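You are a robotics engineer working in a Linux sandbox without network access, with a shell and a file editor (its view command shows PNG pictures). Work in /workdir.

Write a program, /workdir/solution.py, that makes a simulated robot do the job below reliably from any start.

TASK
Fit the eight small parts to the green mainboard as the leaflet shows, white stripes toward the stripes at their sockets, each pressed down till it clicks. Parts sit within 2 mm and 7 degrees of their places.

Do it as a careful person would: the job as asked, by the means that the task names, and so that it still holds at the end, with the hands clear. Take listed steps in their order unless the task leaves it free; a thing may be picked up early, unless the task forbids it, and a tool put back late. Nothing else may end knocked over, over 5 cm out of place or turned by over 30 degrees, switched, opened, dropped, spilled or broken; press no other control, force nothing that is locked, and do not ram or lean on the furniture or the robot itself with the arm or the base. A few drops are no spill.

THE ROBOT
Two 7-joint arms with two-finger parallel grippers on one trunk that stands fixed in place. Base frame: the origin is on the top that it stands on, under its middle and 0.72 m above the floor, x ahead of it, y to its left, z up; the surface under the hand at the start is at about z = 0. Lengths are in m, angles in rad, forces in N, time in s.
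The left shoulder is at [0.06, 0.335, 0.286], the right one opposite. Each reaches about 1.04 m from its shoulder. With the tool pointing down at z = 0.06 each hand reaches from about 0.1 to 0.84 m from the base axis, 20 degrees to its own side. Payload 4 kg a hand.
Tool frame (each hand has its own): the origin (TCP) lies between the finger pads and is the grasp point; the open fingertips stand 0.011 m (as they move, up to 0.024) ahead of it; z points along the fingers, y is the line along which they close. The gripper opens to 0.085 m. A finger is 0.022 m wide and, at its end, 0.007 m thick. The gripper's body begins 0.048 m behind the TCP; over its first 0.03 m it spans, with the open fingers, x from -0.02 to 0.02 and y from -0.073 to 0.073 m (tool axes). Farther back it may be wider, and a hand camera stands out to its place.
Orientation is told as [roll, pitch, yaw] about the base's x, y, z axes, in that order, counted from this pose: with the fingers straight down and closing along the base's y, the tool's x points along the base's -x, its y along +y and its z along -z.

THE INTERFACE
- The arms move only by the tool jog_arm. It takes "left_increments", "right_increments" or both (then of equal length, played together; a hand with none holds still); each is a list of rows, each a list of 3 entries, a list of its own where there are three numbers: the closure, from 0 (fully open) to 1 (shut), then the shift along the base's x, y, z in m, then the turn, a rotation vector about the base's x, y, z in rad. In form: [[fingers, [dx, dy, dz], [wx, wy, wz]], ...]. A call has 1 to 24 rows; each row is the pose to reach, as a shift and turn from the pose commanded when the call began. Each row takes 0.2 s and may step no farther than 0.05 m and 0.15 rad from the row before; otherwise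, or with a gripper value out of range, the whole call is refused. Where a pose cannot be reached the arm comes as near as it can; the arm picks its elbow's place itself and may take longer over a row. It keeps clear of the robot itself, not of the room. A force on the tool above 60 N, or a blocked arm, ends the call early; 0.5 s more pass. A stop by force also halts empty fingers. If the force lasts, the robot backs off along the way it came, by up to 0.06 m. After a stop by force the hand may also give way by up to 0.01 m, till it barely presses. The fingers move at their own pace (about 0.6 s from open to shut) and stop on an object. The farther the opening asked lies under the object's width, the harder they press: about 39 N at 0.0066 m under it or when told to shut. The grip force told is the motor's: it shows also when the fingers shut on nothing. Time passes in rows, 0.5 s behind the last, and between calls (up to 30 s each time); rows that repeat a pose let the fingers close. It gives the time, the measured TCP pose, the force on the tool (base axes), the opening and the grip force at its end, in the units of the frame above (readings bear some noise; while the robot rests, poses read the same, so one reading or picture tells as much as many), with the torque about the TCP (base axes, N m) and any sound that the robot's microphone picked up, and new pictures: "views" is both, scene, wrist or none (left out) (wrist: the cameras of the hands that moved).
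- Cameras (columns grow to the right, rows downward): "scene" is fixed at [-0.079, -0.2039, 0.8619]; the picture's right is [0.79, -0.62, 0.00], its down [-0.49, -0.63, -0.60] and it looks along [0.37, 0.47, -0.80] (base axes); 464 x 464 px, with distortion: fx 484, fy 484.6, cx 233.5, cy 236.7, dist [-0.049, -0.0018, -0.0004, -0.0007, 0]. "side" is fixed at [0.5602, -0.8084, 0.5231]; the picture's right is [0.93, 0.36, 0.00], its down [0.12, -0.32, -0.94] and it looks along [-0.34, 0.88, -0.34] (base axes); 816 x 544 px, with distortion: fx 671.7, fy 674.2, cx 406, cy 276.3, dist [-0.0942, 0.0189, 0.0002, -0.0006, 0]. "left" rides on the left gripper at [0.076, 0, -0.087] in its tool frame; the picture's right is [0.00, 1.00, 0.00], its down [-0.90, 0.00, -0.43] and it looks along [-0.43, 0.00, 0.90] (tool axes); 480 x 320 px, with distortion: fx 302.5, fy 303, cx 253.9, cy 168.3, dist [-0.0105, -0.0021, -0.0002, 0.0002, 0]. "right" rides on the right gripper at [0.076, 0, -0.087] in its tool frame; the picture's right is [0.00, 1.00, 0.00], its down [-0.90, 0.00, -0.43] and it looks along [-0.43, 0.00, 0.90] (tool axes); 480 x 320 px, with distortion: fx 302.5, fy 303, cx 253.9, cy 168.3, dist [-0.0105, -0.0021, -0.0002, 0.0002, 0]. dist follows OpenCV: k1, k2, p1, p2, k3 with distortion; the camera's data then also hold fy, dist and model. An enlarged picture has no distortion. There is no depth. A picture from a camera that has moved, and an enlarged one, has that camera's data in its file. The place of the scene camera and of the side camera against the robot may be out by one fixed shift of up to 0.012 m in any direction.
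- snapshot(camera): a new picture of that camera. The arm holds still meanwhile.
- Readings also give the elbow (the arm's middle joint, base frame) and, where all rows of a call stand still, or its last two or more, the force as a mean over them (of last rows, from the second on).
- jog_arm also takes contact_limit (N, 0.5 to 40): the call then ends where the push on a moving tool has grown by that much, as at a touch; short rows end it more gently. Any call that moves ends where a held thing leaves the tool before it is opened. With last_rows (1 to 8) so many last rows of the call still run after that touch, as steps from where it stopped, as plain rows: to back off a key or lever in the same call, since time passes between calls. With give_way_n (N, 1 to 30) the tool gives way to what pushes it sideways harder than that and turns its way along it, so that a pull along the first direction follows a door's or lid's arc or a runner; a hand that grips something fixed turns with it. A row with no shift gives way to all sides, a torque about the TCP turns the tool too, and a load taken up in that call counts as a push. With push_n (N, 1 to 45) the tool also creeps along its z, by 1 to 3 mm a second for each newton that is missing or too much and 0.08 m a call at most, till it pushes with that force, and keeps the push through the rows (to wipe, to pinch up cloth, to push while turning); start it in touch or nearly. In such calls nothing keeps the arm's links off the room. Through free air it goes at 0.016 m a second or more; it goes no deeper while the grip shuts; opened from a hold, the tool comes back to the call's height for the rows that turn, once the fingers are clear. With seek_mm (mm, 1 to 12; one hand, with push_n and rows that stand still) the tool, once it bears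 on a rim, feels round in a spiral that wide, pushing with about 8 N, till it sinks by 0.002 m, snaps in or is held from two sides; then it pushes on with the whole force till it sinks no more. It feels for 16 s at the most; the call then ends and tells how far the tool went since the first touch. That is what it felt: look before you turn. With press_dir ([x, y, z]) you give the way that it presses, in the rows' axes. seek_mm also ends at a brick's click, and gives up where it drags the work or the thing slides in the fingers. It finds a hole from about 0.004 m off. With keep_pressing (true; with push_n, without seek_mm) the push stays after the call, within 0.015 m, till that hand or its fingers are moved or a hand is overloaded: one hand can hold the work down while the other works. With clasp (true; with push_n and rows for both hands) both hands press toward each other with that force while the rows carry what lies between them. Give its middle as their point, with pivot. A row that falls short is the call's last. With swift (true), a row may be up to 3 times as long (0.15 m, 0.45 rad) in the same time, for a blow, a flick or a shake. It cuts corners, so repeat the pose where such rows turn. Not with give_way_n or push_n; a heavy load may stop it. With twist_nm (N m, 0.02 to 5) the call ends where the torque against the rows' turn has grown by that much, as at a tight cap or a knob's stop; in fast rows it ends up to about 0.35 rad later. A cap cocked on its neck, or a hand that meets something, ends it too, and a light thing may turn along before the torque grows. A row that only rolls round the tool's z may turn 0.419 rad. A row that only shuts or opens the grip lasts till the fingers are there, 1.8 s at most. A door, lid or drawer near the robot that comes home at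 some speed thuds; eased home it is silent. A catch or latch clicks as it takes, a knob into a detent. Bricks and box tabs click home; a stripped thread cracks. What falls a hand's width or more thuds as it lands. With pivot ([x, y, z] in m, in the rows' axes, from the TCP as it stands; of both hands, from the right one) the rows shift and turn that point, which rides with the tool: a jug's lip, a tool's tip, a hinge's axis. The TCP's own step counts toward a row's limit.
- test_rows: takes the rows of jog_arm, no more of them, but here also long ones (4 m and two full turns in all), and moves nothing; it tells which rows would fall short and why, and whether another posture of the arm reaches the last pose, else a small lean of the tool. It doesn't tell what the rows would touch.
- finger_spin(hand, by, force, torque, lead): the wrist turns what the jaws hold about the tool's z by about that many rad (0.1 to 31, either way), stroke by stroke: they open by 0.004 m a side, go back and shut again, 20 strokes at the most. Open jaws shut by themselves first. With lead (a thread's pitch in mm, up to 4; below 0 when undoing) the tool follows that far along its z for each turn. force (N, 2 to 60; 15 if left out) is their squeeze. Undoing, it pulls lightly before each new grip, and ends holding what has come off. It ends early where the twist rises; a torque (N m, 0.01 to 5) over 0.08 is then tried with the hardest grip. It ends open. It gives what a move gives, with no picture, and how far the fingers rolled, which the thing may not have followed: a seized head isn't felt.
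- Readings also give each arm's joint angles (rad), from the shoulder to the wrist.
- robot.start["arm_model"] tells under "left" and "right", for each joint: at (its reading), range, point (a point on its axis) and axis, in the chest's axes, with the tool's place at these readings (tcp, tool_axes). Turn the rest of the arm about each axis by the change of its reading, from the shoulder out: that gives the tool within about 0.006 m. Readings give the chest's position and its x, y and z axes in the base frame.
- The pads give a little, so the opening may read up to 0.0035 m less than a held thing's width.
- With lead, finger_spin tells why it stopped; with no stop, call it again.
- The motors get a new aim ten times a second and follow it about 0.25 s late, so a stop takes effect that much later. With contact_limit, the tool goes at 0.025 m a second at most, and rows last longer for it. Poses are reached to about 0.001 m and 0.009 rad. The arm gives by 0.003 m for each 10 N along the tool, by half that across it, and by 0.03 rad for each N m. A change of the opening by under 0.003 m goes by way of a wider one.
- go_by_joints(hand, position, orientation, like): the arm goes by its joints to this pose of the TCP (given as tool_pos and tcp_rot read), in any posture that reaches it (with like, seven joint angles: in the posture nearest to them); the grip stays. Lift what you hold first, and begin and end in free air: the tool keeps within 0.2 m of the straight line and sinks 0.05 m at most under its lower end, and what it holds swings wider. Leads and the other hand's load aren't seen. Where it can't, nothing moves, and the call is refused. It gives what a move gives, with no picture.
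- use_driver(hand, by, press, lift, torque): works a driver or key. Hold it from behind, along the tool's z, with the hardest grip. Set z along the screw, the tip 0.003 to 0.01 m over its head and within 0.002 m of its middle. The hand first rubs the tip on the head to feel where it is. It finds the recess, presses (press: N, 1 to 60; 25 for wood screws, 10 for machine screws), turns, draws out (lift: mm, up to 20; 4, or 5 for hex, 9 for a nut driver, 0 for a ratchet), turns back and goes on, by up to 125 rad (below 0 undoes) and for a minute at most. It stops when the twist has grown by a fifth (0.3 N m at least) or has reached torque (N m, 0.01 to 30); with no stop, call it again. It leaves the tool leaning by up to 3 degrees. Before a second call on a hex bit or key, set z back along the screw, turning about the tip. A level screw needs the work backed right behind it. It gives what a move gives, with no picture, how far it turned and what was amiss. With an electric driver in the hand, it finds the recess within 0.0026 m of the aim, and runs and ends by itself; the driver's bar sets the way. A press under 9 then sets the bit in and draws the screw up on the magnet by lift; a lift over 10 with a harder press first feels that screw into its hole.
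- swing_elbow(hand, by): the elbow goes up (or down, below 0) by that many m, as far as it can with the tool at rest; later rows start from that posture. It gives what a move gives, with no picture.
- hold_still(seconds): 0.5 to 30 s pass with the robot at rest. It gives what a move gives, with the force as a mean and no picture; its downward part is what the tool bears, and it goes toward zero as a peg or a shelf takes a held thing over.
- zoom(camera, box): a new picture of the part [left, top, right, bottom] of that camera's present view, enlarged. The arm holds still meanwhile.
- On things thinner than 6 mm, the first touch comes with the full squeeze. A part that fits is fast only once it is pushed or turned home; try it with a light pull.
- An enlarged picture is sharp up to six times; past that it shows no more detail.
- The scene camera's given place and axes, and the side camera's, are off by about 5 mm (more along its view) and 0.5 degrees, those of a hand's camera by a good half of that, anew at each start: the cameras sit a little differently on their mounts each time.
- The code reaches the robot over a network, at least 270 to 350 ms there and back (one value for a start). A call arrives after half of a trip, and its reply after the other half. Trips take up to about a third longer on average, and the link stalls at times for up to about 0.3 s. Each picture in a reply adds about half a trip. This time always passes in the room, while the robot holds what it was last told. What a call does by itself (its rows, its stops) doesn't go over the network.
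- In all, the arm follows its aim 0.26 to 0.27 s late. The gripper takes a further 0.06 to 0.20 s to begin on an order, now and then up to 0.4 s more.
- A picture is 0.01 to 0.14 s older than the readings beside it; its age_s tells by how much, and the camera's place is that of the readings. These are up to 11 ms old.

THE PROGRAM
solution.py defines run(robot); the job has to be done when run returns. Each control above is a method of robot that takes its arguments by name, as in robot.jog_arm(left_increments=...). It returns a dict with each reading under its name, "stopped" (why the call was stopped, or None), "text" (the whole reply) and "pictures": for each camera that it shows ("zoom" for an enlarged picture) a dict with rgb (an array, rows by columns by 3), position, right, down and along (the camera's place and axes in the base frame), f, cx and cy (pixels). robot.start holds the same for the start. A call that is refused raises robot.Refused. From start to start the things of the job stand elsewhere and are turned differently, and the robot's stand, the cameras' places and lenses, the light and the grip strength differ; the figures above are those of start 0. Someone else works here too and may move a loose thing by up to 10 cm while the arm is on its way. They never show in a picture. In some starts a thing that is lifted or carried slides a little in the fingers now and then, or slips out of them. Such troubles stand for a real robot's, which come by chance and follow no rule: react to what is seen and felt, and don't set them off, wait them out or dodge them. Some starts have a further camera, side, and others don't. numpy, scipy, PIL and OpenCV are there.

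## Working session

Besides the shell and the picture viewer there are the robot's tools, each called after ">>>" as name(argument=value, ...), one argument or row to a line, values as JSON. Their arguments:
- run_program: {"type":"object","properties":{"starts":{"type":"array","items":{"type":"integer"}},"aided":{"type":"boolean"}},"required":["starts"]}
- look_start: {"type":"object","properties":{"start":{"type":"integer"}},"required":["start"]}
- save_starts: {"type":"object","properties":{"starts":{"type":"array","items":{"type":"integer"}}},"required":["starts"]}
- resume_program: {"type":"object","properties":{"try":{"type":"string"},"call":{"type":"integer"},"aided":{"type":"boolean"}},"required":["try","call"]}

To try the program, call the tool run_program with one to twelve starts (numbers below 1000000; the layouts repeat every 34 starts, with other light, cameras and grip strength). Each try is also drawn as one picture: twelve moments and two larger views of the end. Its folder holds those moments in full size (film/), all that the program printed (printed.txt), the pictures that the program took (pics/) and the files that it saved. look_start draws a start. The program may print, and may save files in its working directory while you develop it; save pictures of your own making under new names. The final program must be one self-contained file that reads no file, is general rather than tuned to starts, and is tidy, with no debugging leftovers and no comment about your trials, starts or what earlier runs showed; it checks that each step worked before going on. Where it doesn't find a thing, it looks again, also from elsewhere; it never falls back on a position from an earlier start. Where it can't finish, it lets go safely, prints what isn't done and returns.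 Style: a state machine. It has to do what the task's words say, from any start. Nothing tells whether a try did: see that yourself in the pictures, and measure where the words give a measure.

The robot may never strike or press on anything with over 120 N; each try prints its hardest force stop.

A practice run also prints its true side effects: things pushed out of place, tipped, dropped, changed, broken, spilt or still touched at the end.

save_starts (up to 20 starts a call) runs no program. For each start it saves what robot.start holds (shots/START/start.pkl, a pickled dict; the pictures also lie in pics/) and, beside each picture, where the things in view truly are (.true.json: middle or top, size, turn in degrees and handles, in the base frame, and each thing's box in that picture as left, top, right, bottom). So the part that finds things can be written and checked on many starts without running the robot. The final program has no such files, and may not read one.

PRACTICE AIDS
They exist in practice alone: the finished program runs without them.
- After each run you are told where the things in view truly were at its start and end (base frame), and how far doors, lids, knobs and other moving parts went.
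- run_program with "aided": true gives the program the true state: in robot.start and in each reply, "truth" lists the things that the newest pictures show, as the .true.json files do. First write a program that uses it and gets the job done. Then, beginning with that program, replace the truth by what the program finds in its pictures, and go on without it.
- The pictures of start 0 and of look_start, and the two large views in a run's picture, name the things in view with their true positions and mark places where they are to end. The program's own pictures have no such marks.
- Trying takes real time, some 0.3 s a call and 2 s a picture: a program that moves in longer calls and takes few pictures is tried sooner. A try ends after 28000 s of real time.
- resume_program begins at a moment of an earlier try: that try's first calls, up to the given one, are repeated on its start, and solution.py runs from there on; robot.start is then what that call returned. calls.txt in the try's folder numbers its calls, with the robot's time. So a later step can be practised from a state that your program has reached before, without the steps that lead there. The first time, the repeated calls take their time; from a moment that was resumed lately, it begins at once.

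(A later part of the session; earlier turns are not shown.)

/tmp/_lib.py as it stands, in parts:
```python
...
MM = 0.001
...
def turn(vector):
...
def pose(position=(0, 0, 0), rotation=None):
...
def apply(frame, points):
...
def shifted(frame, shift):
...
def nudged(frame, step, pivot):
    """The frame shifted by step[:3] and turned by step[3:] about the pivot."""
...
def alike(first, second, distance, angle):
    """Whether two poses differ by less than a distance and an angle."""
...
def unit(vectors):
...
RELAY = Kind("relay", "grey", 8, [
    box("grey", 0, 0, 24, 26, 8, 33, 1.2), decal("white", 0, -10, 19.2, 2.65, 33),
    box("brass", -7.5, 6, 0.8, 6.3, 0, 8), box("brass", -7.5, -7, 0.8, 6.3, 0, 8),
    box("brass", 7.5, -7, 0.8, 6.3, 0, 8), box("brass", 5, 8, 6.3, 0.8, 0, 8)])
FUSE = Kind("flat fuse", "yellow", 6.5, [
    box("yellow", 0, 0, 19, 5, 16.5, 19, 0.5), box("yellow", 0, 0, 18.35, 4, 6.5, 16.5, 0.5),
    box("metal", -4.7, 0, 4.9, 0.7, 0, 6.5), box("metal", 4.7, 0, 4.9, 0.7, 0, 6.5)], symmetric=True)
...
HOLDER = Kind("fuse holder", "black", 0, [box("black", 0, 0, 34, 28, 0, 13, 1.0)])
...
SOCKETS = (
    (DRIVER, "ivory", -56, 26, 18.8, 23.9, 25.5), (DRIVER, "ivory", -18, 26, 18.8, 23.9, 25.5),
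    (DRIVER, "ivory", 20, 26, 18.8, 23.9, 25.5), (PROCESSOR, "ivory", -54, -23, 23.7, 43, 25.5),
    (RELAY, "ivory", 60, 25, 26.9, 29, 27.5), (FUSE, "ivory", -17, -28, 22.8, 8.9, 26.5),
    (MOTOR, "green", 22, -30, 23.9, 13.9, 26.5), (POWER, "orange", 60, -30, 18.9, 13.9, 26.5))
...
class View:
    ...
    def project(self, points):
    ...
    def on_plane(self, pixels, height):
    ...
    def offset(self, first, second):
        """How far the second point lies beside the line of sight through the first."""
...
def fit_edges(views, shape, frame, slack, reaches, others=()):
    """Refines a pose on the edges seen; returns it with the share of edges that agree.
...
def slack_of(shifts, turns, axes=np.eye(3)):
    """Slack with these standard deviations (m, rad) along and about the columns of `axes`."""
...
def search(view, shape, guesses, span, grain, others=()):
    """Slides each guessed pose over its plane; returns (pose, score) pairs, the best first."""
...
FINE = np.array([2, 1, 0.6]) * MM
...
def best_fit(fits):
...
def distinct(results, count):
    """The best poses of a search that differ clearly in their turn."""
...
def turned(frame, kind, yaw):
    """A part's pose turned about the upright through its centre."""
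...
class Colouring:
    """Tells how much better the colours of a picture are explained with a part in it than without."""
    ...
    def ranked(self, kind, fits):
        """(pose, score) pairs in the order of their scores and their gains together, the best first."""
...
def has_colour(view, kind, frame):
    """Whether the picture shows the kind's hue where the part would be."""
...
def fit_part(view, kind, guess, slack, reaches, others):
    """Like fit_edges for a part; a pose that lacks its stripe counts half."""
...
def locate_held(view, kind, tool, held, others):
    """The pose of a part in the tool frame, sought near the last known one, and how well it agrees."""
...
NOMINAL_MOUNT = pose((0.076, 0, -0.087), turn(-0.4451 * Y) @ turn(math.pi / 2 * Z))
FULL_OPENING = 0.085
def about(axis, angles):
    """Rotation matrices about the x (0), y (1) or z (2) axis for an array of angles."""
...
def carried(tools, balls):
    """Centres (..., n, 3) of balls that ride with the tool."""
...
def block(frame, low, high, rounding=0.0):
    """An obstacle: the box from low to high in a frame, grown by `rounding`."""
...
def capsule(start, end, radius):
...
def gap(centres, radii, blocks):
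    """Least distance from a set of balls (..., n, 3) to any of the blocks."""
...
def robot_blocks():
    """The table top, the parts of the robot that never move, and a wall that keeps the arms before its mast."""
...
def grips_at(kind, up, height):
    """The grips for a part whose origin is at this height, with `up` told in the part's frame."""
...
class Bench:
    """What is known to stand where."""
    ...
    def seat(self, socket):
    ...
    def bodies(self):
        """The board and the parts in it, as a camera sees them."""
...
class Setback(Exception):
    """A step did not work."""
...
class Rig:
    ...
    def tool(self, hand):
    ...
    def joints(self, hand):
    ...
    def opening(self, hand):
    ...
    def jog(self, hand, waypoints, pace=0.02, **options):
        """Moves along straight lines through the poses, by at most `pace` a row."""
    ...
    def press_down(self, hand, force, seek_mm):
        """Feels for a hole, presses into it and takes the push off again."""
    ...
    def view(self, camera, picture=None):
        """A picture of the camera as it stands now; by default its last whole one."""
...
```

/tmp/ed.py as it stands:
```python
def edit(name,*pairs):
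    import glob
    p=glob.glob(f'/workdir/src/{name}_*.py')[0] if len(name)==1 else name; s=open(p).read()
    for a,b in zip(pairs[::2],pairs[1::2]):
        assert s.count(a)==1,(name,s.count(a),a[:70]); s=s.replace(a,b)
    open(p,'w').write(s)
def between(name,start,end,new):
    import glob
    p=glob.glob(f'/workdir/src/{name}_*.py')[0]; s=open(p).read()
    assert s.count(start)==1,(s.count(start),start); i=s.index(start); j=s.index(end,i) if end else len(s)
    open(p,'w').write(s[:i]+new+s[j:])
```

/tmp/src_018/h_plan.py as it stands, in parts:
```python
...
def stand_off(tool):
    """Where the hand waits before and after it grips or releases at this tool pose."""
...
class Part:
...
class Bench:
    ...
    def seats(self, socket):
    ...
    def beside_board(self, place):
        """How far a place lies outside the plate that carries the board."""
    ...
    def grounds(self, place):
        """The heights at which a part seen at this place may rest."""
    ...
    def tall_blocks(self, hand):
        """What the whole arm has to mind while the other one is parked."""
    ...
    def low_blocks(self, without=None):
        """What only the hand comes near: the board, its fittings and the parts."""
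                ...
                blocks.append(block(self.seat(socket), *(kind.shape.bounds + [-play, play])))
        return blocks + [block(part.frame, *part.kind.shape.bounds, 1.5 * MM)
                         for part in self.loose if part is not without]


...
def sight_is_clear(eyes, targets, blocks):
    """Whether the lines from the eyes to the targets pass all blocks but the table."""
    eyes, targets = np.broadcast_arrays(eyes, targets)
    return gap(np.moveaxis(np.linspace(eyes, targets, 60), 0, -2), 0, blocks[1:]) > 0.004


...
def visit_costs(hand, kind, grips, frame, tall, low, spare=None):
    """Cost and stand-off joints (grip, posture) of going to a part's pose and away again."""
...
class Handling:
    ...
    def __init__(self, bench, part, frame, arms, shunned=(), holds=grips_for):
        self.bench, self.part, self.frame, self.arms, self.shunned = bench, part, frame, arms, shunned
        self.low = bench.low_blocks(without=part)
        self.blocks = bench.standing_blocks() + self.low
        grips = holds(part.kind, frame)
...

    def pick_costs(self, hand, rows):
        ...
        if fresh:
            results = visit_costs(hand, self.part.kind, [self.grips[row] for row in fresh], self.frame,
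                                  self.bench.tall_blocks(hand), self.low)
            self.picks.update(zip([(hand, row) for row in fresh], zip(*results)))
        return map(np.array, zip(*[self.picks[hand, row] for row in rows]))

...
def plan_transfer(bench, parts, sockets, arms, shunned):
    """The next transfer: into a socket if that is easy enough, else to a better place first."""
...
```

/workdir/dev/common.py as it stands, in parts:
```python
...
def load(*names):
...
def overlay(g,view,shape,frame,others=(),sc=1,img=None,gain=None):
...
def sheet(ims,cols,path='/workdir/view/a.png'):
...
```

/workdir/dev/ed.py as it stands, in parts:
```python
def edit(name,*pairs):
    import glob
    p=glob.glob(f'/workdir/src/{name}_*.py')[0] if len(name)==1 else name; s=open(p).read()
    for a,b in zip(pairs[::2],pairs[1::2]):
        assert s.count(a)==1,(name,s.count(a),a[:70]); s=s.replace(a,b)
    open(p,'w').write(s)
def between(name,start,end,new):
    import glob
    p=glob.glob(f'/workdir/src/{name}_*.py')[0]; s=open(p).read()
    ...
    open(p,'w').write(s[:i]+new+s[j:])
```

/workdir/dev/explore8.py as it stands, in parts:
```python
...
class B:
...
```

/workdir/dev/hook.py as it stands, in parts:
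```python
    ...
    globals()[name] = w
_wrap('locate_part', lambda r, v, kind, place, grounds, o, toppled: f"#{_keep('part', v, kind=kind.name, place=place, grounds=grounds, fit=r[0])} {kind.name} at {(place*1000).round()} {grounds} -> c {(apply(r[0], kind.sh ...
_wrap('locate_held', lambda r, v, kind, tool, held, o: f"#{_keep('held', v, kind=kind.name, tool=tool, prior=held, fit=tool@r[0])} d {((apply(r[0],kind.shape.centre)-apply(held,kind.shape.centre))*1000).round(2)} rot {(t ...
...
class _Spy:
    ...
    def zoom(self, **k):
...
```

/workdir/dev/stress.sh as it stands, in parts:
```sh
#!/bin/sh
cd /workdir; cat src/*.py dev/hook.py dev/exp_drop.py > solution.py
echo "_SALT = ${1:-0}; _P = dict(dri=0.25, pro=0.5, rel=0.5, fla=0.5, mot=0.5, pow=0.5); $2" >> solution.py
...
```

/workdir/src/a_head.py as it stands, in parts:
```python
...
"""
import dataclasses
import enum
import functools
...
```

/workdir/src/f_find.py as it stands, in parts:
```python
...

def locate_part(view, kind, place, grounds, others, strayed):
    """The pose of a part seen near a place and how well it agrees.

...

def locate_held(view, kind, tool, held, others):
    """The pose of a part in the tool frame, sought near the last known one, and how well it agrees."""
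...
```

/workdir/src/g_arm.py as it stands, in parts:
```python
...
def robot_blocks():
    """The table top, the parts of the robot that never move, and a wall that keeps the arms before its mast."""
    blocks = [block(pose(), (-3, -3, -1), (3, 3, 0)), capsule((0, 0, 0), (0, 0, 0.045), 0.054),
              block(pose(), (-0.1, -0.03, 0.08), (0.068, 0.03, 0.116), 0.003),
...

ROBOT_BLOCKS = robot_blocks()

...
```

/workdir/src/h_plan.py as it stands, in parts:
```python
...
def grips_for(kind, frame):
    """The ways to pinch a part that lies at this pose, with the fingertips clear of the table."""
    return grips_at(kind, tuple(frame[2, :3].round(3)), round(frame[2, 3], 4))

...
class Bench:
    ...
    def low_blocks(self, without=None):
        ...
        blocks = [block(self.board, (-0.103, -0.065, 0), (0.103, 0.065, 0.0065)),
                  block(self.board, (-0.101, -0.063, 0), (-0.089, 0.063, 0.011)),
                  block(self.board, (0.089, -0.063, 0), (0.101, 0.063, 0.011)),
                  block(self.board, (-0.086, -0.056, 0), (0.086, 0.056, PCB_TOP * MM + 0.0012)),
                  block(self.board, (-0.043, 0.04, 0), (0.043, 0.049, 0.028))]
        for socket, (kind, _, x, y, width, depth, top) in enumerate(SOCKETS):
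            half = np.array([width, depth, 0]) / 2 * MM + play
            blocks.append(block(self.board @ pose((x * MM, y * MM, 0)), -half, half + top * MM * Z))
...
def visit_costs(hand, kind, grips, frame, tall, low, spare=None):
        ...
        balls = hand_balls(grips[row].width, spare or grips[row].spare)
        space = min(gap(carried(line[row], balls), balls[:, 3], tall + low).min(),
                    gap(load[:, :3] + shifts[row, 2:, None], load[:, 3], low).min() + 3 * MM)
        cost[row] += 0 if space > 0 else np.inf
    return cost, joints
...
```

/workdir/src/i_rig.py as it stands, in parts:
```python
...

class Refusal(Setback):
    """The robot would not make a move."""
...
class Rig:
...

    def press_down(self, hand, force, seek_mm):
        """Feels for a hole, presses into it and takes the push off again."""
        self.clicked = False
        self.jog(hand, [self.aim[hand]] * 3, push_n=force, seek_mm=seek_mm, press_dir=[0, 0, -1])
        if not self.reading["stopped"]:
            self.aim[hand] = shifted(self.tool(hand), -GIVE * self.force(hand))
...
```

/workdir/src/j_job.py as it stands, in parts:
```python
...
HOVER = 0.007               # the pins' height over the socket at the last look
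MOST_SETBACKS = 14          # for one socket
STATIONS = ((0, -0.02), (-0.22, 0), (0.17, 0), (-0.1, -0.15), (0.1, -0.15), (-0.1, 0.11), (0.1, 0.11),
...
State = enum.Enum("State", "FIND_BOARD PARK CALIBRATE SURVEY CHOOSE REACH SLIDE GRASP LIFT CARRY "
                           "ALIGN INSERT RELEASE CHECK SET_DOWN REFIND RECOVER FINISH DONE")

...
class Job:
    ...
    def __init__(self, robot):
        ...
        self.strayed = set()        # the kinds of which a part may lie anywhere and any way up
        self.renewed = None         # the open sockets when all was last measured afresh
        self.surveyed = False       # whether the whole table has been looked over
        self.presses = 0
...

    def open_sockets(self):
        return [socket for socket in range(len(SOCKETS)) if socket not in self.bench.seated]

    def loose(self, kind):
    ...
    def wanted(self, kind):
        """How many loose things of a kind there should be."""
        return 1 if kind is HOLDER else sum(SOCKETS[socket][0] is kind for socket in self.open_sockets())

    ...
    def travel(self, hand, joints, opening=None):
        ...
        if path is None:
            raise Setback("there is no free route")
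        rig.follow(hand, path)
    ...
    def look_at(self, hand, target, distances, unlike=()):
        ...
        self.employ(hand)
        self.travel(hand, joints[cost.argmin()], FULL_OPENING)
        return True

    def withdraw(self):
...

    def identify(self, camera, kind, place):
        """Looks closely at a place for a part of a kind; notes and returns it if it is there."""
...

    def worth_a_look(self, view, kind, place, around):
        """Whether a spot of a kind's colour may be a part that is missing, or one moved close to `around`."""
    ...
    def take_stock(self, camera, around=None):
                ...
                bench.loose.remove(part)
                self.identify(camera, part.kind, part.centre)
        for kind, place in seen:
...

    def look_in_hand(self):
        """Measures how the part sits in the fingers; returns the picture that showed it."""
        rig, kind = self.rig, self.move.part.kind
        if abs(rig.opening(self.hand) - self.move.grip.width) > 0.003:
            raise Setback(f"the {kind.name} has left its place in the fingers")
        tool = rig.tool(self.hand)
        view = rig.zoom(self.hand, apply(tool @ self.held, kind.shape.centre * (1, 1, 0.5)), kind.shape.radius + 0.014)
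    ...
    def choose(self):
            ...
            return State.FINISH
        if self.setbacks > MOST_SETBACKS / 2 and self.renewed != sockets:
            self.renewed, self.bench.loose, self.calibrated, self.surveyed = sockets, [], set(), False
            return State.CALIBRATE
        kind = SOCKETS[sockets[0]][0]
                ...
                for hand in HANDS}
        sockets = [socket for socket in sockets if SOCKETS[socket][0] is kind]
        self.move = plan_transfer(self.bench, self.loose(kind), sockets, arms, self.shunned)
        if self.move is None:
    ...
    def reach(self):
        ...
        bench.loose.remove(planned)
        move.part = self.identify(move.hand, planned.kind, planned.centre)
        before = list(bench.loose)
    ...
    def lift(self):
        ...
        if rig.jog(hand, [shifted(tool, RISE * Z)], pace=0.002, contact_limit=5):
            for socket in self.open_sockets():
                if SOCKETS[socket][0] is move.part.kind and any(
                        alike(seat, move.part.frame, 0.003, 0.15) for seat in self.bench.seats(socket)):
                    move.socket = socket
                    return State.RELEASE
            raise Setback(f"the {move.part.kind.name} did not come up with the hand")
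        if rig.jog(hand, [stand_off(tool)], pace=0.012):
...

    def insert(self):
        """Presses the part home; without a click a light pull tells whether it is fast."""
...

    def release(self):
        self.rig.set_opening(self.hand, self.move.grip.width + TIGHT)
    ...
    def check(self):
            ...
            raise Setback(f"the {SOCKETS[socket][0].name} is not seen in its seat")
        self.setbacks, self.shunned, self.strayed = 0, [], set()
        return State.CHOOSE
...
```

```bash
cd /workdir; cat > dev/drops2.py <<'E'
import glob,re,os,sys
for d in sorted(glob.glob('/workdir/runs/0*_start*')):
    r=int(d.split('/')[-1][:3])
    if r<int(sys.argv[1]) or r in (12,13,14): continue
    f=d+('/full.txt' if os.path.exists(d+'/full.txt') else '/printed.txt')
    plan=None; cur=False; st=''; held=''
    for l in open(f).read().split('\n'):
        m=re.search(r'plan_transfer \S+ (\w\w\w).*? (left|right) socket (\w+) cost \S+ (\(.*?\)) tilt (\d+)/(\d+) tip (\[.*?\])',l)
        if m: plan=m
        m=re.match(r'([A-Z_]+) t([\d.]+)',l)
        if m: st=m[1]; t0=float(m[2])
        if l.startswith('LIFT t'): cur=True; tl=t0
        if l.startswith(('RELEASE','RECOVER','EXP drop')): cur=False
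        if not cur: continue
        ev=None; m=re.search(r' t([\d.]+) (\w+) .* w (0\.\d+)',l)
        if m and ('left the tool' in l or float(m[3])<0.002): ev=f'D {m[2]} +{float(m[1])-tl:.1f}s w{m[3]} {"thud" if "thud" in l else ""}'; cur=False
        elif 'left its place' in l: ev='D(place)'; cur=False
        m=re.search(r'locate_held.* d (\[.*?\]) rot (\[.*?\])',l)
        if m and (max(abs(float(x)) for x in m[1][1:-1].split())>2 or max(abs(float(x)) for x in m[2][1:-1].split())>0.1): ev=f's {m[1]} {m[2]}'
        if ev: print(re.sub(' +',' ',f"{r}.{d.split('start')[1]} {plan[1]} {plan[4]} {plan[5]}/{plan[6]} {plan[7]} sock {plan[3]} {st} {ev}"))
E
python3 dev/drops2.py 11
```

```text
11.2 fla (0, 320, 1) 47/40 [ 0. 6. 10.2] sock 5 CARRY D joints +10.7s w0.0 
11.28 fla (0, 330, 1) 57/30 [0. 7.2 9.1] sock 5 CARRY D joints +13.6s w0.0 
11.5 dri (0, 0, 1) 0/0 [ 0. 1.2 11.7] sock 0 CARRY D joints +9.8s w0.0 thud
11.5 dri (0, 0, 1) 0/0 [ 0. 1.2 11.7] sock 2 ALIGN s [0.44 0.04 2.41] [ 0.002 0.008 -0.002]
15.24 dri (0, 330, 1) 30/30 [ 0. -1.3 15.5] sock 1 ALIGN s [ 1.29 -0.02 3.68] [0.003 0.001 0.001]
16.42 fla (0, 250, 1) 23/23 [ 0. 1.9 20.3] sock None SET_DOWN s [-3.2 0.04 3.81] [ 0.005 -0.077 -0.005]
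16.44 fla (0, 330, 1) 57/30 [ 0. 7.1 12.8] sock 5 CARRY D joints +7.1s w0.0 
16.47 mot (0, 330, 1) 30/30 [ 0. -5.6 14.9] sock 6 LIFT s [ 1.84 0.06 -4.69] [ 0. 0.322 -0.002]
16.47 mot (0, 330, 1) 30/30 [ 0. -5.6 14.9] sock 6 ALIGN s [-1.93 0.2 5.19] [ 0.001 0.268 -0.001]
16.49 fla (0, 330, 1) 57/30 [ 0. 7.1 12.8] sock 5 CARRY D joints +6.1s w0.0001 thud
16.55 dri (0, 20, -1) 20/20 [ 0. 5. 17.4] sock 2 LIFT D(place)
16.59 dri (0, 350, 1) 10/10 [ 0. 0.9 12.9] sock 1 ALIGN s [0.68 0.06 4.63] [-0.004 -0.008 -0.003]
17.55 mot (0, 0, 1) 0/0 [ 0. 0.1 12.1] sock 6 ALIGN s [-3.92 -0.1 7.55] [ 0.001 0.014 -0.003]
18.27 dri (1, 60, 1) 60/60 [-4.8 1.6 20.7] sock 2 ALIGN D jog +17.7s w0.0 
18.27 dri (0, 280, -1) 33/58 [ 0. -5.1 8.3] sock None SET_DOWN D jog +19.5s w0.0 
18.27 dri (1, 10, 1) 10/10 [-2.9 1.6 13.3] sock 1 CARRY D joints +9.9s w0.0 
18.29 fla (0, 320, -1) 47/40 [ 0. 5.9 11.6] sock 5 ALIGN s [-0.3 0.11 2.41] [ 0.002 0.252 -0.002]
18.29 fla (0, 320, -1) 47/40 [ 0. 5.9 11.6] sock 5 ALIGN s [-5.58 0.14 -1.08] [ 0.001 -0.016 -0.001]
18.29 fla (0, 320, -1) 47/40 [ 0. 5.9 11.6] sock 5 INSERT D jog +77.6s w0.0 
18.29 fla (0, 270, 1) 3/3 [ 0. -1. 12.2] sock None CARRY D joints +13.4s w0.0 
18.5 dri (1, 60, 1) 33/44 [-1. 1.6 20.6] sock None CARRY D joints +12.3s w0.0 
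18.5 dri (1, 290, -1) 23/54 [ 2.5 1.6 21.5] sock None CARRY D joints +14.8s w0.0001 thud
18.8 pro (0, 120, -1) 60/42 [0. 1.3 9.1] sock None CARRY D joints +26.2s w0.0 
18.8 rel (1, 50, -1) 40/38 [-4.7 0. 19.2] sock None CARRY D joints +10.2s w0.0 
18.8 mot (0, 0, -1) 0/0 [ 0. 0.1 12.1] sock 6 CARRY D joints +7.7s w0.0002 
```

```bash
cd /workdir; export OMP_NUM_THREADS=1 OPENBLAS_NUM_THREADS=1; grep -E "refit_board|flat fuse at" runs/018_start29/full.txt | sed -E 's/\[[0-9.]+s\] //; s/ +/ /g' | cut -c1-130 | head -24; python3 dev/show.py 18.29:1r 2r 5r 6r 84 110
```

```text
 refit_board #0 [253.5 216.1 0.7] yaw -89.7 tilt 0.3 a 0.77
 refit_board #1 [257.5 204.7 -2.3] yaw -89.9 tilt 0.4 a 0.75
 refit_board #2 [252.7 203.3 -1.7] yaw -89.9 tilt 0.6 a 0.53
 refit_board #3 [253.9 207.6 -0.6] yaw -90.0 tilt 0.3 a 0.59
 refit_board #4 [255.6 203.8 -3.1] yaw -90.1 tilt 0.7 a 0.57
 refit_board #5 [253.6 216.2 0.6] yaw -89.7 tilt 0.3 a 0.77
 refit_board #6 [256. 214.4 13.7] yaw -90.1 tilt 0.1 a 0.58
 locate_part #12 flat fuse at [250. 477. 12.] [0.0] -> c [252.4 479.2 2.1] 1.7] yaw -61.4 tilt 87.1 a 0.70
 refit_board #32 [256. 203. -5.5] yaw -90.2 tilt 0.6 a 0.54
 refit_board #33 [251.2 207.5 -5.9] yaw -90.2 tilt 0.8 a 0.50
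 refit_board #34 [256.8 205.5 -7.2] yaw -90.2 tilt 0.2 a 0.77
 refit_board #35 [249.3 203.9 -4.3] yaw -90.2 tilt 0.1 a 0.50
 locate_part #63 flat fuse at [252. 479. 2.] [0.0] -> c [251.7 479.4 2.1] 1.7] yaw -60.7 tilt 87.1 a 0.74
 locate_part #67 flat fuse at [280. 55. 2.] [0.0] -> c [279.8 55.4 2.1] 1.7] yaw -44.6 tilt 87.1 a 0.72
 locate_part #68 flat fuse at [280. 55. 2.] [0.0] -> c [279.6 55.8 2.1] 1.7] yaw -45.0 tilt 87.1 a 0.64
 locate_part #77 flat fuse at [167. 189. 11.] [0.0] -> c [160.5 188.5 2.1] 1.7] yaw 127.5 tilt 87.1 a 0.61
 locate_part #78 flat fuse at [161. 189. 2.] [0.0] -> c [161. 188.4 2.2] 1.7] yaw 126.8 tilt 87.1 a 0.75
 locate_part #82 flat fuse at [213. 109. 11.] [0.0, np.float64(0.006)] -> c [215.2 110.3 7.1] 6.6] yaw -95.7 tilt 87.0 a 0.68
 locate_part #84 flat fuse at [213. 111. 11.] [0.0, np.float64(0.006)] -> c [215.4 110.5 2.7] 2.2] yaw -95.2 tilt 86.5 a 0.70
 locate_part #86 flat fuse at [213. 111. 11.] [0.0, np.float64(0.006)] -> c [215.5 110.2 2.6] 2.4] yaw -95.0 tilt 89.2 a 0.69
 locate_part #88 flat fuse at [213. 111. 11.] [0.0, np.float64(0.006)] -> c [215.4 110.4 2.6] 2.4] yaw -95.1 tilt 88.8 a 0.68
 locate_part #90 flat fuse at [213. 111. 11.] [0.0, np.float64(0.006)] -> c [215.4 110.4 1.7] 1.6] yaw -95.1 tilt 89.4 a 0.69
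 refit_board #91 [255. 204.8 -0.7] yaw -90.6 tilt 0.1 a 0.71
 refit_board #92 [254.6 204.7 0.5] yaw -90.4 tilt 0.2 a 0.68
```

View /workdir/view/a.png

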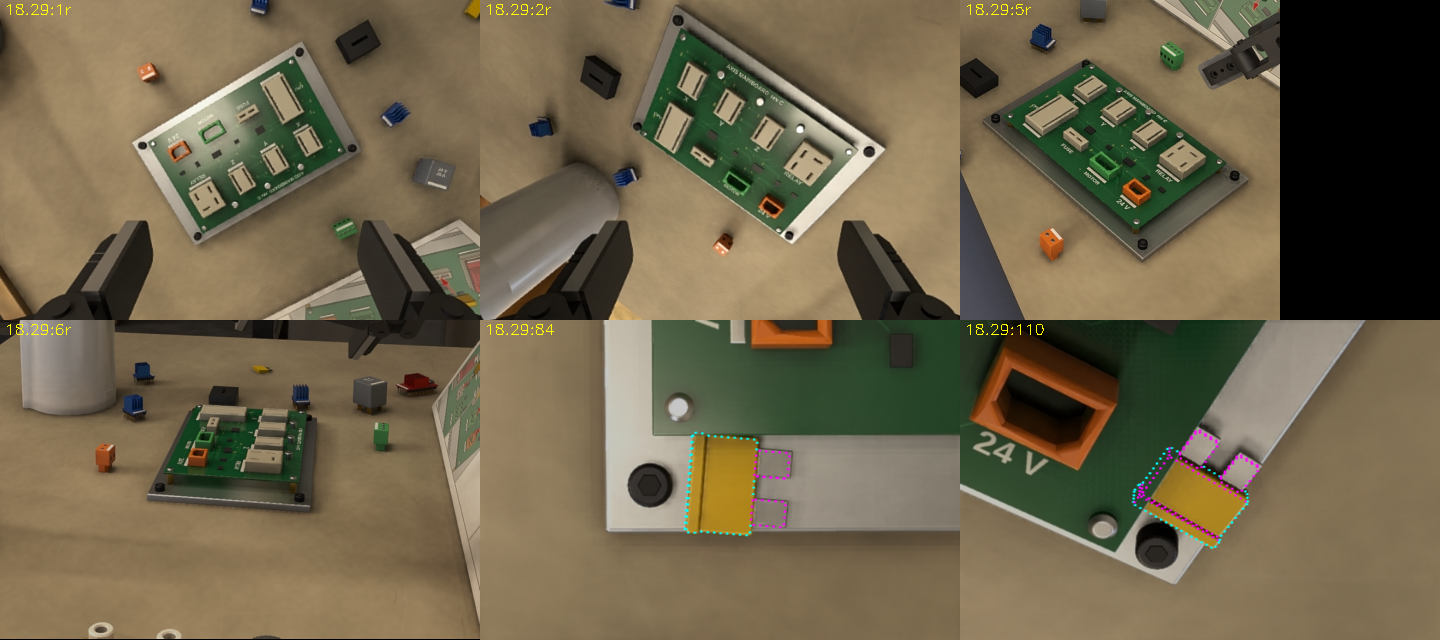

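```bash
cd /workdir; export OMP_NUM_THREADS=1 OPENBLAS_NUM_THREADS=1; python3 - <<'E'
import sys; sys.path.insert(0,'dev')
from ed import *
between('f','def locate_part(','def locate_held(','''def supported(view, kind, frame, others):
    """The pose moved along the line of sight till the part rests on the table or another body, or None."""
    solids = [TABLE] + [block(place, low, high) for shape, place in others for low, high in zip(shape.low, shape.high)]
    steps = np.arange(-0.014, 0.014, 0.0005)
    shifts = steps[:, None] * unit(apply(frame, kind.shape.centre) - view.eye)
    free = gap(apply(frame, np.vstack([kind.rough.points, kind.shape.corners])) + shifts[:, None], 0, solids) > -0.5 * MM
    contacts = np.flatnonzero(free[:-1] & ~free[1:])
    return shifted(frame, shifts[contacts[np.abs(steps[contacts]).argmin()]]) if len(contacts) else None


def fit_raised(view, kind, guess, others):
    """Like fit_part for a part that may lean and lie at any height on other things."""
    frame = fit_edges([view], kind.rough, guess, slack_of([0.003] * 3, [0.25] * 3), [3 * MM, 1.5 * MM], others)[0]
    for reaches in (FINE, FINE[1:]):
        resting = supported(view, kind, frame, others)
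        slack = slack_of([0.002, 0.002, 0.0003], [0.1] * 3, view.frame[:3, :3])
        frame, agreement = fit_part(view, kind, frame if resting is None else resting, slack, reaches, others)
    return frame, agreement * (0.7 if resting is None else 1)


def locate_part(view, kind, place, grounds, others, strayed, hints=()):
    """The pose of a part seen near a place and how well it agrees.

    The part rests at one of the heights `grounds`; unless it has strayed, its usual rest is preferred.
    The hints are poses near which it is likely to be.
    """
    raised, colouring = bool(max(grounds) > 0), Colouring(view, others)
    flat = slack_of([0.003, 0.003, 0.0002], [0.002, 0.002, 0.15])
    fits = [fit_part(view, kind, hint, flat, FINE, others) for hint in hints if has_colour(view, kind, hint)]
    for rests, favour in ((kind.rests[:1], 1.0), (kind.rests[1:], 0.97 if strayed else 0.88)):
        guesses = []
        for rest, ground in itertools.product(rests, grounds):
            foot = view.on_plane(view.project(place), ground + apply(rest, kind.shape.centre)[2])[0] * (1, 1, 0)
            guesses += [pose(foot + ground * Z, turn(yaw * Z)) @ rest for yaw in np.radians(np.arange(0, 360, 12))]
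        results = search(view, kind.rough, guesses, 0.014 + 0.005 * raised, 0.001, others)
        frames = distinct(colouring.ranked(kind, results), 3 + len(rests))
        for frame in frames + [turned(frames[0], kind, math.pi)]:
            if has_colour(view, kind, frame):
                turns = [turned(frame, kind, yaw) for yaw in (0, -0.07, 0.07)]
                frame = search(view, kind.rough, turns, 0.004, 0.0005, others)[0][0]
                frame, agreement = fit_raised(view, kind, frame, others) if raised else \\
                    fit_part(view, kind, frame, flat, FINE, others)
                fits.append((frame, favour * agreement))
        if not strayed and (kind.plain or not fits or best_fit(fits)[1] > 0.42):
            break
    if not fits:
        return None, 0.0
    if raised:
        frame = colouring.ranked(kind, fits)[0][0]
        for axis in about(2, np.radians(np.arange(0, 360, 45))) @ X:
            tipped = nudged(frame, np.r_[0, 0, 0, 0.35 * axis], apply(frame, kind.shape.centre))
            tipped, agreement = fit_raised(view, kind, tipped, others)
            fits.append((tipped, 0.93 * agreement))
    frame, agreement = colouring.ranked(kind, fits)[0]
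    gain = colouring.gain(kind, frame)[1] - 0.6 * (raised and kind.plain)
    return frame, agreement * np.interp(gain, (-0.3, 0.2, 2.5, 3.5), (0.6, 1, 1, 1.25))


''')
edit('g','''    blocks = [block(pose(), (-3, -3, -1), (3, 3, 0)), capsule((0, 0, 0), (0, 0, 0.045), 0.054),''','''    blocks = [TABLE, capsule((0, 0, 0), (0, 0, 0.045), 0.054),''',
'''ROBOT_BLOCKS = robot_blocks()''','''TABLE = block(pose(), (-3, -3, -1), (3, 3, 0))
ROBOT_BLOCKS = robot_blocks()''')
edit('h','''    return grips_at(kind, tuple(frame[2, :3].round(3)), round(frame[2, 3], 4))''',
'''    return grips_at(kind, tuple(frame[2, :3].round(3)), round(-(kind.shape.corners @ frame[2, :3]).min(), 4))''',
'with the fingertips clear of the table."""','with the fingertips clear of what it lies on."""',
'''                  block(self.board, (-0.101, -0.063, 0), (-0.089, 0.063, 0.011)),
                  block(self.board, (0.089, -0.063, 0), (0.101, 0.063, 0.011)),
''','',
'''                  block(self.board, (-0.043, 0.04, 0), (0.043, 0.049, 0.028))]
''','''                  block(self.board, (-0.043, 0.04, 0), (0.043, 0.049, 0.028))]
        blocks += [block(self.board, (x, y, 0), (x, y, 0.006), 0.0055) for x in (-0.095, 0.095) for y in (-0.057, 0.057)]
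''',
'''        space = min(gap(carried(line[row], balls), balls[:, 3], tall + low).min(),
                    gap(load[:, :3] + shifts[row, 2:, None], load[:, 3], low).min() + 3 * MM)
''','''        space = gap(carried(line[row], balls), balls[:, 3], tall + low).min()
        if grips[row].width:
            space = min(space, gap(load[:, :3] + shifts[row, 2:, None], load[:, 3], low).min() + 3 * MM)
''')
E
cat > /tmp/p.py <<'E'
import sys; sys.path.insert(0,'/workdir/dev')
from show import *
L=log('18.29'); B=Bench(); B.board=L['board']; B.seated=set(range(5)); ims=[]
for n in (82,84,110):
    e=L['log'][n]; v=mkview(e); t=time.time(); F,a=locate_part(v,FUSE,e['place'],e['grounds'],B.bodies(),True); print(n,apply(F,FUSE.shape.centre)*1000,F[2,:3],a,time.time()-t)
    im=overlay(g,v,FUSE.shape,F,B.bodies())
    for x in (-.095,.095):
      for y in (-.057,.057):
        for z in (0.006,0.0105):
          for a in np.arange(0,6.28,.4): cv2.circle(im,tuple(v.project(apply(B.board,(x+.0045*np.cos(a),y+.0045*np.sin(a),z))).astype(int).tolist()),1,(255,0,0),-1)
    ims.append(im)
L=log('18.8'); B.board=L['board']; B.seated=set(range(4))
for n in (135,160,171):
    e=L['log'][n]; v=mkview(e); t=time.time(); F,a=locate_part(v,RELAY,e['place'],e['grounds'],B.bodies(),True,[shifted(B.seat(4),h*Z) for h in (0,.004,.008)]); print(n,apply(F,RELAY.shape.centre)*1000,F[2,:3],a,time.time()-t)
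    ims.append(overlay(g,v,RELAY.shape,F,B.bodies()))
sheet(ims,3)
E
python3 /tmp/p.py; cat dev/rec0.py
```

```text
82 [215.137 110.344   8.086] [ 0.016  1.    -0.001] 0.6773007995792327 6.695375204086304
84 [215.648 110.681   8.08 ] [0.016 0.999 0.029] 0.6698606441053812 6.562394142150879
110 [215.551 110.985   7.577] [-0.004  0.998  0.069] 0.7045538210267563 5.791202068328857
135 [280.779 144.457  39.493] [-0.     0.002  1.   ] 0.5819339752508427 12.74146580696106
160 [280.943 147.554  44.567] [-0.097 -0.021  0.995] 0.5875272542282445 11.558944702148438
171 [283.089 145.3    43.982] [-0.012  0.069  0.998] 0.6844927726411577 13.032347917556763
from plan0 import *
def case(seed):
    R=np.random.default_rng(seed); i=int(R.integers(34)); B=world(i); S=start(i); Q={h:np.array(S[h+'_joint angles']) for h in HANDS}
    for h in HANDS: B.parking[h]=parking_posture(h,B.standing_blocks(),B.board,Q[h]); Q[h]=B.parking[h]
    while True:
        s=int(R.integers(8)); k=SOCKETS[s][0]
        if any(p.kind is k for p in B.loose): break
    if k is DRIVER: s=2
    P=[p for p in B.loose if p.kind is k]; P=P[int(R.integers(len(P)))]
    B.seated=set(range(s)); B.loose=[p for p in B.loose if p.kind is HOLDER or KINDS.index(p.kind)>KINDS.index(k)]
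    mode='drop' if R.random()<0.6 else 'move'
    while True:
        if mode=='move':
            a=R.uniform(0,6.283); F=turned(shifted(P.frame,R.uniform(.04,.1)*np.array([np.cos(a),np.sin(a),0])),k,R.normal(0,.1))
        else:
            c=P.centre+R.uniform(0,1)**2*(B.seat(s)[:3,3]-P.centre)+R.normal(0,.03,3); rest=k.rests[int(R.integers(len(k.rests)))]
            if k is FUSE and R.random()<.9: rest=k.rests[0]
            F=pose(c*(1,1,0),turn(R.uniform(0,6.283)*Z))@rest
        L=load_balls(k,F); pts=apply(F,k.shape.corners)
        if gap(pts,0,B.standing_blocks()[1:]+B.low_blocks())>0.001 and gap(L[:,:3],L[:,3],B.standing_blocks()[1:]+B.low_blocks())>-0.001: break
    P=Part(k,F); B.loose.append(P); return i,B,Q,P,s,mode
if __name__=='__main__':
  for seed in range(int(sys.argv[1]),int(sys.argv[2])):
    i,B,Q,P,s,mode=case(seed); t=time.time(); out=f'{seed} L{i} {mode} {P.kind.name[:3]} {(P.centre[:2]*1000).round()} up{P.frame[2,:3].round(1)}'; ok=False
    for n in range(7):
        m=plan_transfer(B,[P],[s],{h:(Q[h],0) for h in HANDS},[])
        if m is None: break
        out+=f" {m.hand[0]}{'~' if not m.grip.width else 'F' if m.socket is not None else 'S'+str(stages_left(P.kind,m.goal))}={m.cost:.0f}"
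        if m.socket is not None: ok=True; break
        P.frame=m.goal
    print('ok  ' if ok else 'FAIL',out,f'{time.time()-t:.0f}s',flush=True)
```

View /workdir/view/a.png

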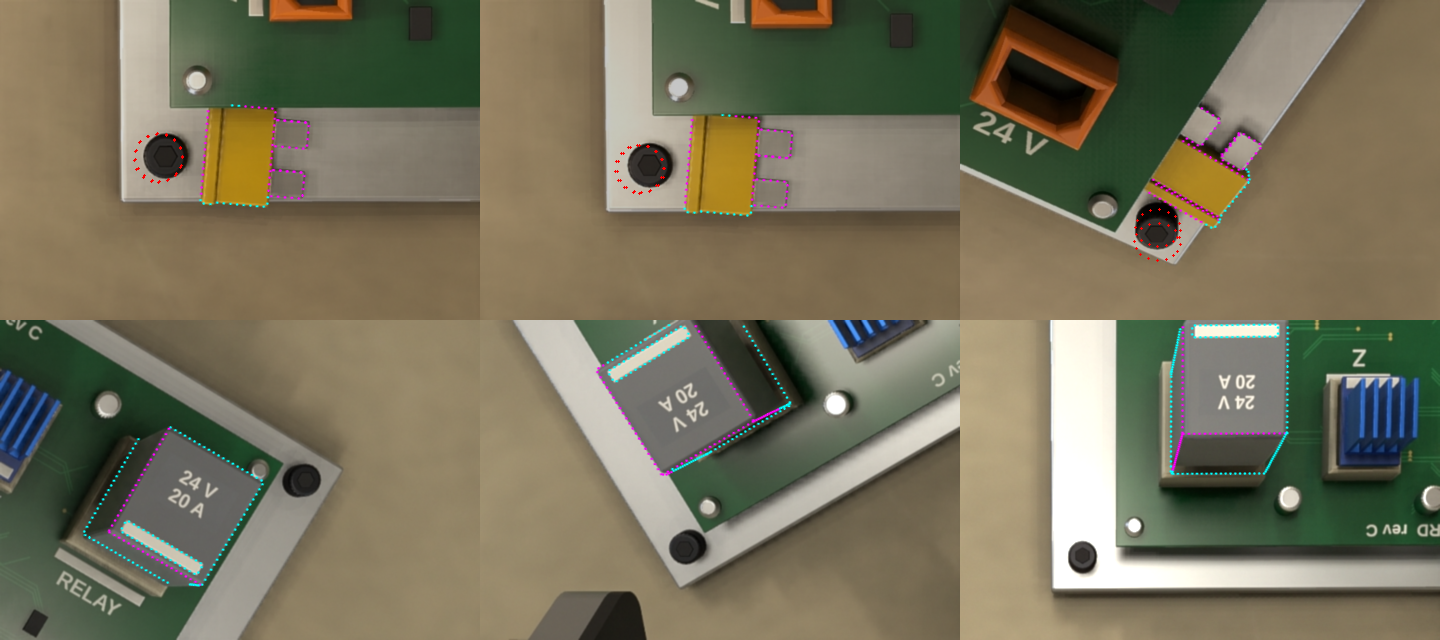

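```bash
cd /workdir; export OMP_NUM_THREADS=1 OPENBLAS_NUM_THREADS=1; python3 - <<'E'
import sys; sys.path.insert(0,'dev')
from ed import *
edit('h','''        blocks += [block(self.board, (x, y, 0), (x, y, 0.006), 0.0055) for x in (-0.095, 0.095) for y in (-0.057, 0.057)]
''','''        bolts = itertools.product((-0.095, 0.095), (-0.0555, 0.0555))
        blocks += [block(self.board, (x - 0.004, y - 0.004, 0), (x + 0.004, y + 0.004, 0.011), MM) for x, y in bolts]
''')
edit('f','''    fits = [fit_part(view, kind, hint, flat, FINE, others) for hint in hints if has_colour(view, kind, hint)]
''','''    slack = slack_of([0.002] * 3, [0.05] * 3) if raised else flat
    fits = [fit_part(view, kind, hint, slack, FINE, others) for hint in hints if has_colour(view, kind, hint)]
    fits = [(frame, agreement * (1 + 0.1 * raised)) for frame, agreement in fits]
''','''    free = gap(apply(frame, np.vstack([kind.rough.points, kind.shape.corners])) + shifts[:, None], 0, solids) > -0.5 * MM
''','''    points = apply(frame, np.vstack([kind.rough.points, kind.shape.corners]))
    free = gap(points + shifts[:, None], 0, solids) > -0.5 * MM
''')
between('j','    def identify(','    def worth_a_look(','''    def identify(self, camera, kind, place, hints=()):
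        """Looks closely at a place for a part of a kind; notes what it finds and returns it if it is that."""
        bench, strayed = self.bench, kind in self.strayed
        view = self.rig.zoom(camera, place, kind.shape.radius + 0.016)
        others = bench.bodies() + [(part.kind.rough, part.frame) for part in bench.loose
                                   if view.offset(place, part.centre) > 0.016]
        hints = list(hints) + [shifted(bench.seat(socket), share * kind.plug * Z) for socket in self.open_sockets(kind)
                               for share in (0.1, 0.6) if view.offset(place, bench.seat(socket)[:3, 3]) < 0.03]
        part = Part(kind, *locate_part(view, kind, place, bench.grounds(place), others, strayed, hints))
        if kind is RELAY and part.agreement > FOUND and bench.beside_board(part.centre) > 0:
            holder = Part(HOLDER, *locate_part(view, HOLDER, place, [0.0], others, False))
            part = max(part, holder, key=lambda option: option.agreement)
        if part.agreement < FOUND + 0.1 * (part.kind is HOLDER) or (
                not strayed and bench.beside_board(part.centre) < 0.4 * part.kind.shape.size.min()):
            self.false_spots.append((kind, place))
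            return None
        rivals = [other for other in bench.loose if level_distance(other.centre, part.centre) < 0.012]
        if any(other.agreement > part.agreement for other in rivals):
            return None
        bench.loose = [other for other in bench.loose if other not in rivals] + [part]
        if len(self.loose(part.kind)) > self.wanted(part.kind):
            bench.loose.remove(self.loose(part.kind)[0])
        return part if part in self.loose(kind) else None

''')
edit('j','''    def open_sockets(self):
        return [socket for socket in range(len(SOCKETS)) if socket not in self.bench.seated]
''','''    def open_sockets(self, kind=None):
        return [socket for socket, row in enumerate(SOCKETS)
                if socket not in self.bench.seated and kind in (None, row[0])]
''','''sum(SOCKETS[socket][0] is kind for socket in self.open_sockets())''','len(self.open_sockets(kind))',
'''        sockets = [socket for socket in sockets if SOCKETS[socket][0] is kind]
        self.move = plan_transfer(self.bench, self.loose(kind), sockets, arms, self.shunned)''',
'''        self.move = plan_transfer(self.bench, self.loose(kind), self.open_sockets(kind), arms, self.shunned)''',
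'''            for socket in self.open_sockets():
                if SOCKETS[socket][0] is move.part.kind and any(
                        alike(seat, move.part.frame, 0.003, 0.15) for seat in self.bench.seats(socket)):
                    move.socket = socket
                    return State.RELEASE
''','''            for socket in self.open_sockets(move.part.kind):
                for seat in self.bench.seats(socket):
                    if alike(seat, move.part.frame, move.part.kind.plug + 0.003, 0.2):
                        move.socket, move.goal, self.presses = socket, seat, 0
                        return State.PUSH_HOME
''',
'''                self.identify(camera, part.kind, part.centre)''','''                self.identify(camera, part.kind, part.centre, [part.frame])''',
'''self.identify(move.hand, planned.kind, planned.centre)''','''self.identify(move.hand, planned.kind, planned.centre, [planned.frame])''',
'''"ALIGN INSERT RELEASE''','''"ALIGN INSERT PUSH_HOME RELEASE''',
'''MOST_SETBACKS = 14          # for one socket''','''MOST_SETBACKS = 36          # for one socket
SETBACKS_TO_RENEW = 10      # after so many, everything is measured afresh''',
'''        self.renewed = None         # the open sockets when all was last measured afresh
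''','''        self.renewals = 0           # how often all was measured afresh for this socket
''',
'''        if self.setbacks > MOST_SETBACKS / 2 and self.renewed != sockets:
            self.renewed, self.bench.loose, self.calibrated, self.surveyed = sockets, [], set(), False
''','''        if self.setbacks > SETBACKS_TO_RENEW * (self.renewals + 1):
            self.renewals += 1
            self.bench.loose, self.calibrated, self.surveyed, self.shunned = [], set(), False, []
''',
'''        self.setbacks, self.shunned, self.strayed = 0, [], set()''','''        self.setbacks, self.renewals, self.shunned, self.strayed = 0, 0, [], set()''',
'''            raise Setback("there is no free route")''','''            raise NoRoute("there is no free route")''',
'''        self.travel(hand, joints[cost.argmin()], FULL_OPENING)
        return True
''','''        for row in np.argsort(cost)[:30:10]:
            with contextlib.suppress(NoRoute):
                self.travel(hand, joints[row], FULL_OPENING)
                return True
        return False
''')
between('j','    def insert(','    def release(','''    def height_left(self):
        """How far the held part stands over its seat."""
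        return (self.rig.tool(self.hand) @ self.held)[2, 3] - self.move.goal[2, 3]

    def insert(self):
        """Feels for the socket's holes and presses the part in."""
        self.rig.press_down(self.hand, 25 + 7 * self.presses, seek_mm=3 + self.presses)
        self.check_width()
        return State.RELEASE if self.rig.clicked else State.PUSH_HOME

    def push_home(self):
        """Presses straight on a part whose pins are in; without a click a light pull tells whether it is fast."""
        rig, hand, kind = self.rig, self.hand, self.move.part.kind
        self.presses += 1
        if self.height_left() < kind.plug - 0.0015:
            rig.press_down(hand, min(20 + 8 * self.presses, 42))
            self.check_width()
            if rig.clicked:
                return State.RELEASE
        height = self.height_left()
        clear = shifted(rig.aim[hand], max(kind.plug + HOVER - height, 0.004) * Z)
        caught = rig.jog(hand, [clear], pace=0.001, contact_limit=5)
        if caught and height < 0.0015:
            return State.RELEASE
        if self.presses < 3:
            return State.PUSH_HOME if caught else State.ALIGN
        if caught:
            rig.jog(hand, [clear], pace=0.001, contact_limit=20)
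        raise Setback(f"the {kind.name} does not go into its socket")

''')
edit('j','''    def look_in_hand(self):
        """Measures how the part sits in the fingers; returns the picture that showed it."""
        rig, kind = self.rig, self.move.part.kind
        if abs(rig.opening(self.hand) - self.move.grip.width) > 0.003:
            raise Setback(f"the {kind.name} has left its place in the fingers")
''','''    def check_width(self):
        if abs(self.rig.opening(self.hand) - self.move.grip.width) > 0.003:
            raise Setback(f"the {self.move.part.kind.name} has left its place in the fingers")

    def look_in_hand(self):
        """Measures how the part sits in the fingers; returns the picture that showed it."""
        rig, kind = self.rig, self.move.part.kind
        self.check_width()
''')
edit('i','''class Refusal(Setback):''','''class NoRoute(Setback):
    """No free way leads to a posture."""


class Refusal(Setback):''',
'''    def press_down(self, hand, force, seek_mm):
        """Feels for a hole, presses into it and takes the push off again."""
        self.clicked = False
        self.jog(hand, [self.aim[hand]] * 3, push_n=force, seek_mm=seek_mm, press_dir=[0, 0, -1])
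''','''    def press_down(self, hand, force, **seek):
        """Presses down, feeling for a hole if told to, and takes the push off again."""
        self.clicked = False
        self.jog(hand, [self.aim[hand]] * (3 if seek else 10), push_n=force, press_dir=[0, 0, -1], **seek)
''')
edit('a','import dataclasses\n','import contextlib\nimport dataclasses\n')
edit('h','''            self.picks.update(zip([(hand, row) for row in fresh], zip(*results)))
''','''            eyes = np.array([stand_off(self.frame @ self.grips[row].tool) @ NOMINAL_MOUNT[:, 3] for row in fresh])
            blind = ~sight_is_clear(eyes[:, :3], apply(self.frame, self.part.kind.shape.centre), self.neighbours)
            self.picks.update(zip([(hand, row) for row in fresh], zip(cost + 1.5 * blind[:, None], joints)))
''','''            results = visit_costs(hand, self.part.kind, [self.grips[row] for row in fresh], self.frame,
                                  self.bench.tall_blocks(hand), self.low)''','''            cost, joints = visit_costs(hand, self.part.kind, [self.grips[row] for row in fresh], self.frame,
                                       self.bench.tall_blocks(hand), self.low)''',
'''        self.low = bench.low_blocks(without=part)
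''','''        self.low, self.neighbours = bench.low_blocks(without=part), bench.part_blocks(without=part)
''',
'''        return blocks + [block(part.frame, *part.kind.shape.bounds, 1.5 * MM)
                         for part in self.loose if part is not without]
''','''        return blocks + self.part_blocks(without)

    def part_blocks(self, without):
        return [block(part.frame, *part.kind.shape.bounds, 1.5 * MM) for part in self.loose if part is not without]
''',
'''    """Whether the lines from the eyes to the targets pass all blocks but the table."""''','''    """Whether the lines from the eyes to the targets pass the blocks."""''',
'''0, blocks[1:]) > 0.004
''','''0, blocks) > 0.004
''')
edit('dev/hook.py',"lambda r, v, kind, place, grounds, o, toppled:","lambda r, v, kind, place, grounds, o, strayed, hints=():")
E
grep -n "sight_is_clear" src/*; sed -n '/^def sliding/,/^def resting_place/p' src/h_plan.py | head -3; cat dev/plan0.py
```

```text
src/h_plan.py:262:def sight_is_clear(eyes, targets, blocks):
src/h_plan.py:279:    usable &= sight_is_clear(eyes, target, tall)
src/h_plan.py:363:            blind = ~sight_is_clear(eyes[:, :3], apply(self.frame, self.part.kind.shape.centre), self.neighbours)
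src/j_job.py:129:                or not sight_is_clear(view.eye, point + 0.01 * Z, self.bench.standing_blocks() + arms)
def sliding(bench, part, arms):
    """The best way to draw a part with the fingertips toward a handier place, or None."""
    handling = Handling(bench, part, part.frame, arms, holds=presses_for)
from truth import *
g=load('a','b','c','d','e','f','g','h'); globals().update({k:v for k,v in g.items() if k[0]!='_' and k not in('board',)})
NAME={'driver module':DRIVER,'processor module':PROCESSOR,'plug-in relay':RELAY,'flat fuse':FUSE,'motor connector':MOTOR,'power connector':POWER}
def true_frame(t):
    k=NAME[t['name']]; R=turn(Z*np.radians(t['yaw']))@turn(X*np.radians(t['tilt']))
    p=np.array(t['centre'])-R@k.shape.centre; p[2]=-(k.shape.corners@R[2]).min(); return pose(p,R)
def start(i): return pickle.load(open(f'/workdir/shots/{i}/start.pkl','rb'))
def world(i):
    B=Bench(); b=board(i); B.board=pose(b,turn(-Z*np.pi/2)); B.loose.append(Part(HOLDER,B.board@pose((-.15,-.035,0))))
    B.leaflet=B.board@pose((0,0.29-0.0965,0))@LEAN
    if i==4: B.leaflet=pose((0.57,0.363,0),turn(Z*np.radians(-95)))@pose((0,-0.0965,0))@LEAN
    for t in things(i):
        if t['name'] in NAME: B.loose.append(Part(NAME[t['name']],true_frame(t)))
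        if t['name']=='mainboard leaflet': B.leaflet=pose(t['centre'][:2]+[0],turn(Z*np.radians(t['yaw'])))@pose((0,-0.0965,0))@LEAN
    return B
if __name__=='__main__':
  for i in map(int,sys.argv[1:]):
    B=world(i); t0=time.time(); out=f'{i} {B.board[:2,3]}:'; S=start(i); Q={h:np.array(S[h+'_joint angles']) for h in HANDS}
    def go(h,q,balls,tall=None):
        global out
        r=route(h,Q[h],q,balls,tall or B.tall_blocks(h),B.low_blocks()); Q[h]=q; out+='!R!' if r is None else '' if len(r)==1 else f'r{len(r)}'
    for h in HANDS:
        B.parking[h]=parking_posture(h,B.standing_blocks(),B.board,Q[h]); go(h,B.parking[h],hand_balls(.085),B.standing_blocks()+arm_blocks(other_hand(h),Q[other_hand(h)]))
    out+=str([len(viewpoints(h,B.board[:3,3]+.02*Z,(.22,.3),B.tall_blocks(h))[0]) for h in HANDS]); cur=None
    for n in range(14):
        todo=[s for s in range(8) if s not in B.seated and any(p.kind is SOCKETS[s][0] for p in B.loose)]
        if not todo: break
        k=SOCKETS[todo[0]][0]; socks=[s for s in todo if SOCKETS[s][0] is k]
        m=plan_transfer(B,[p for p in B.loose if p.kind is k],socks,{h:(Q[h],OTHER_HAND_COST*(h!=cur)) for h in HANDS},[])
        if m is None: out+=f' !!!{k.name}{[p.centre[:2] for p in B.loose if p.kind is k]}'; B.loose=[p for p in B.loose if p.kind is not k]; continue
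        p=m.part; ti=lambda F:round(np.degrees(np.arccos(-(F@m.grip.tool)[2,2])))
        out+=f" {k.name[:3]}:{m.hand[0]}{'xyz'[m.grip.family[0]] if m.grip.width else '~'}{ti(p.frame)}/{ti(m.goal)}={m.cost:.1f}{'S' if m.socket is None else ''}"
        if cur and cur!=m.hand: go(cur,B.parking[cur],hand_balls(.03))
        cur=m.hand; go(cur,m.joints,hand_balls(.03))
        c,j=visit_costs(cur,k,[m.grip],m.goal,B.tall_blocks(cur),B.low_blocks(p),TIGHT); go(cur,j[0,np.argmin(c[0]+.2*swing(j[0],Q[cur]))],np.vstack([hand_balls(m.grip.width),load_balls(k,inverse(m.grip.tool))]))
        if m.socket is None: p.frame=m.goal
        else: B.loose.remove(p); B.seated.add(m.socket)
    print(out,f'{time.time()-t0:.0f}s',flush=True)
```

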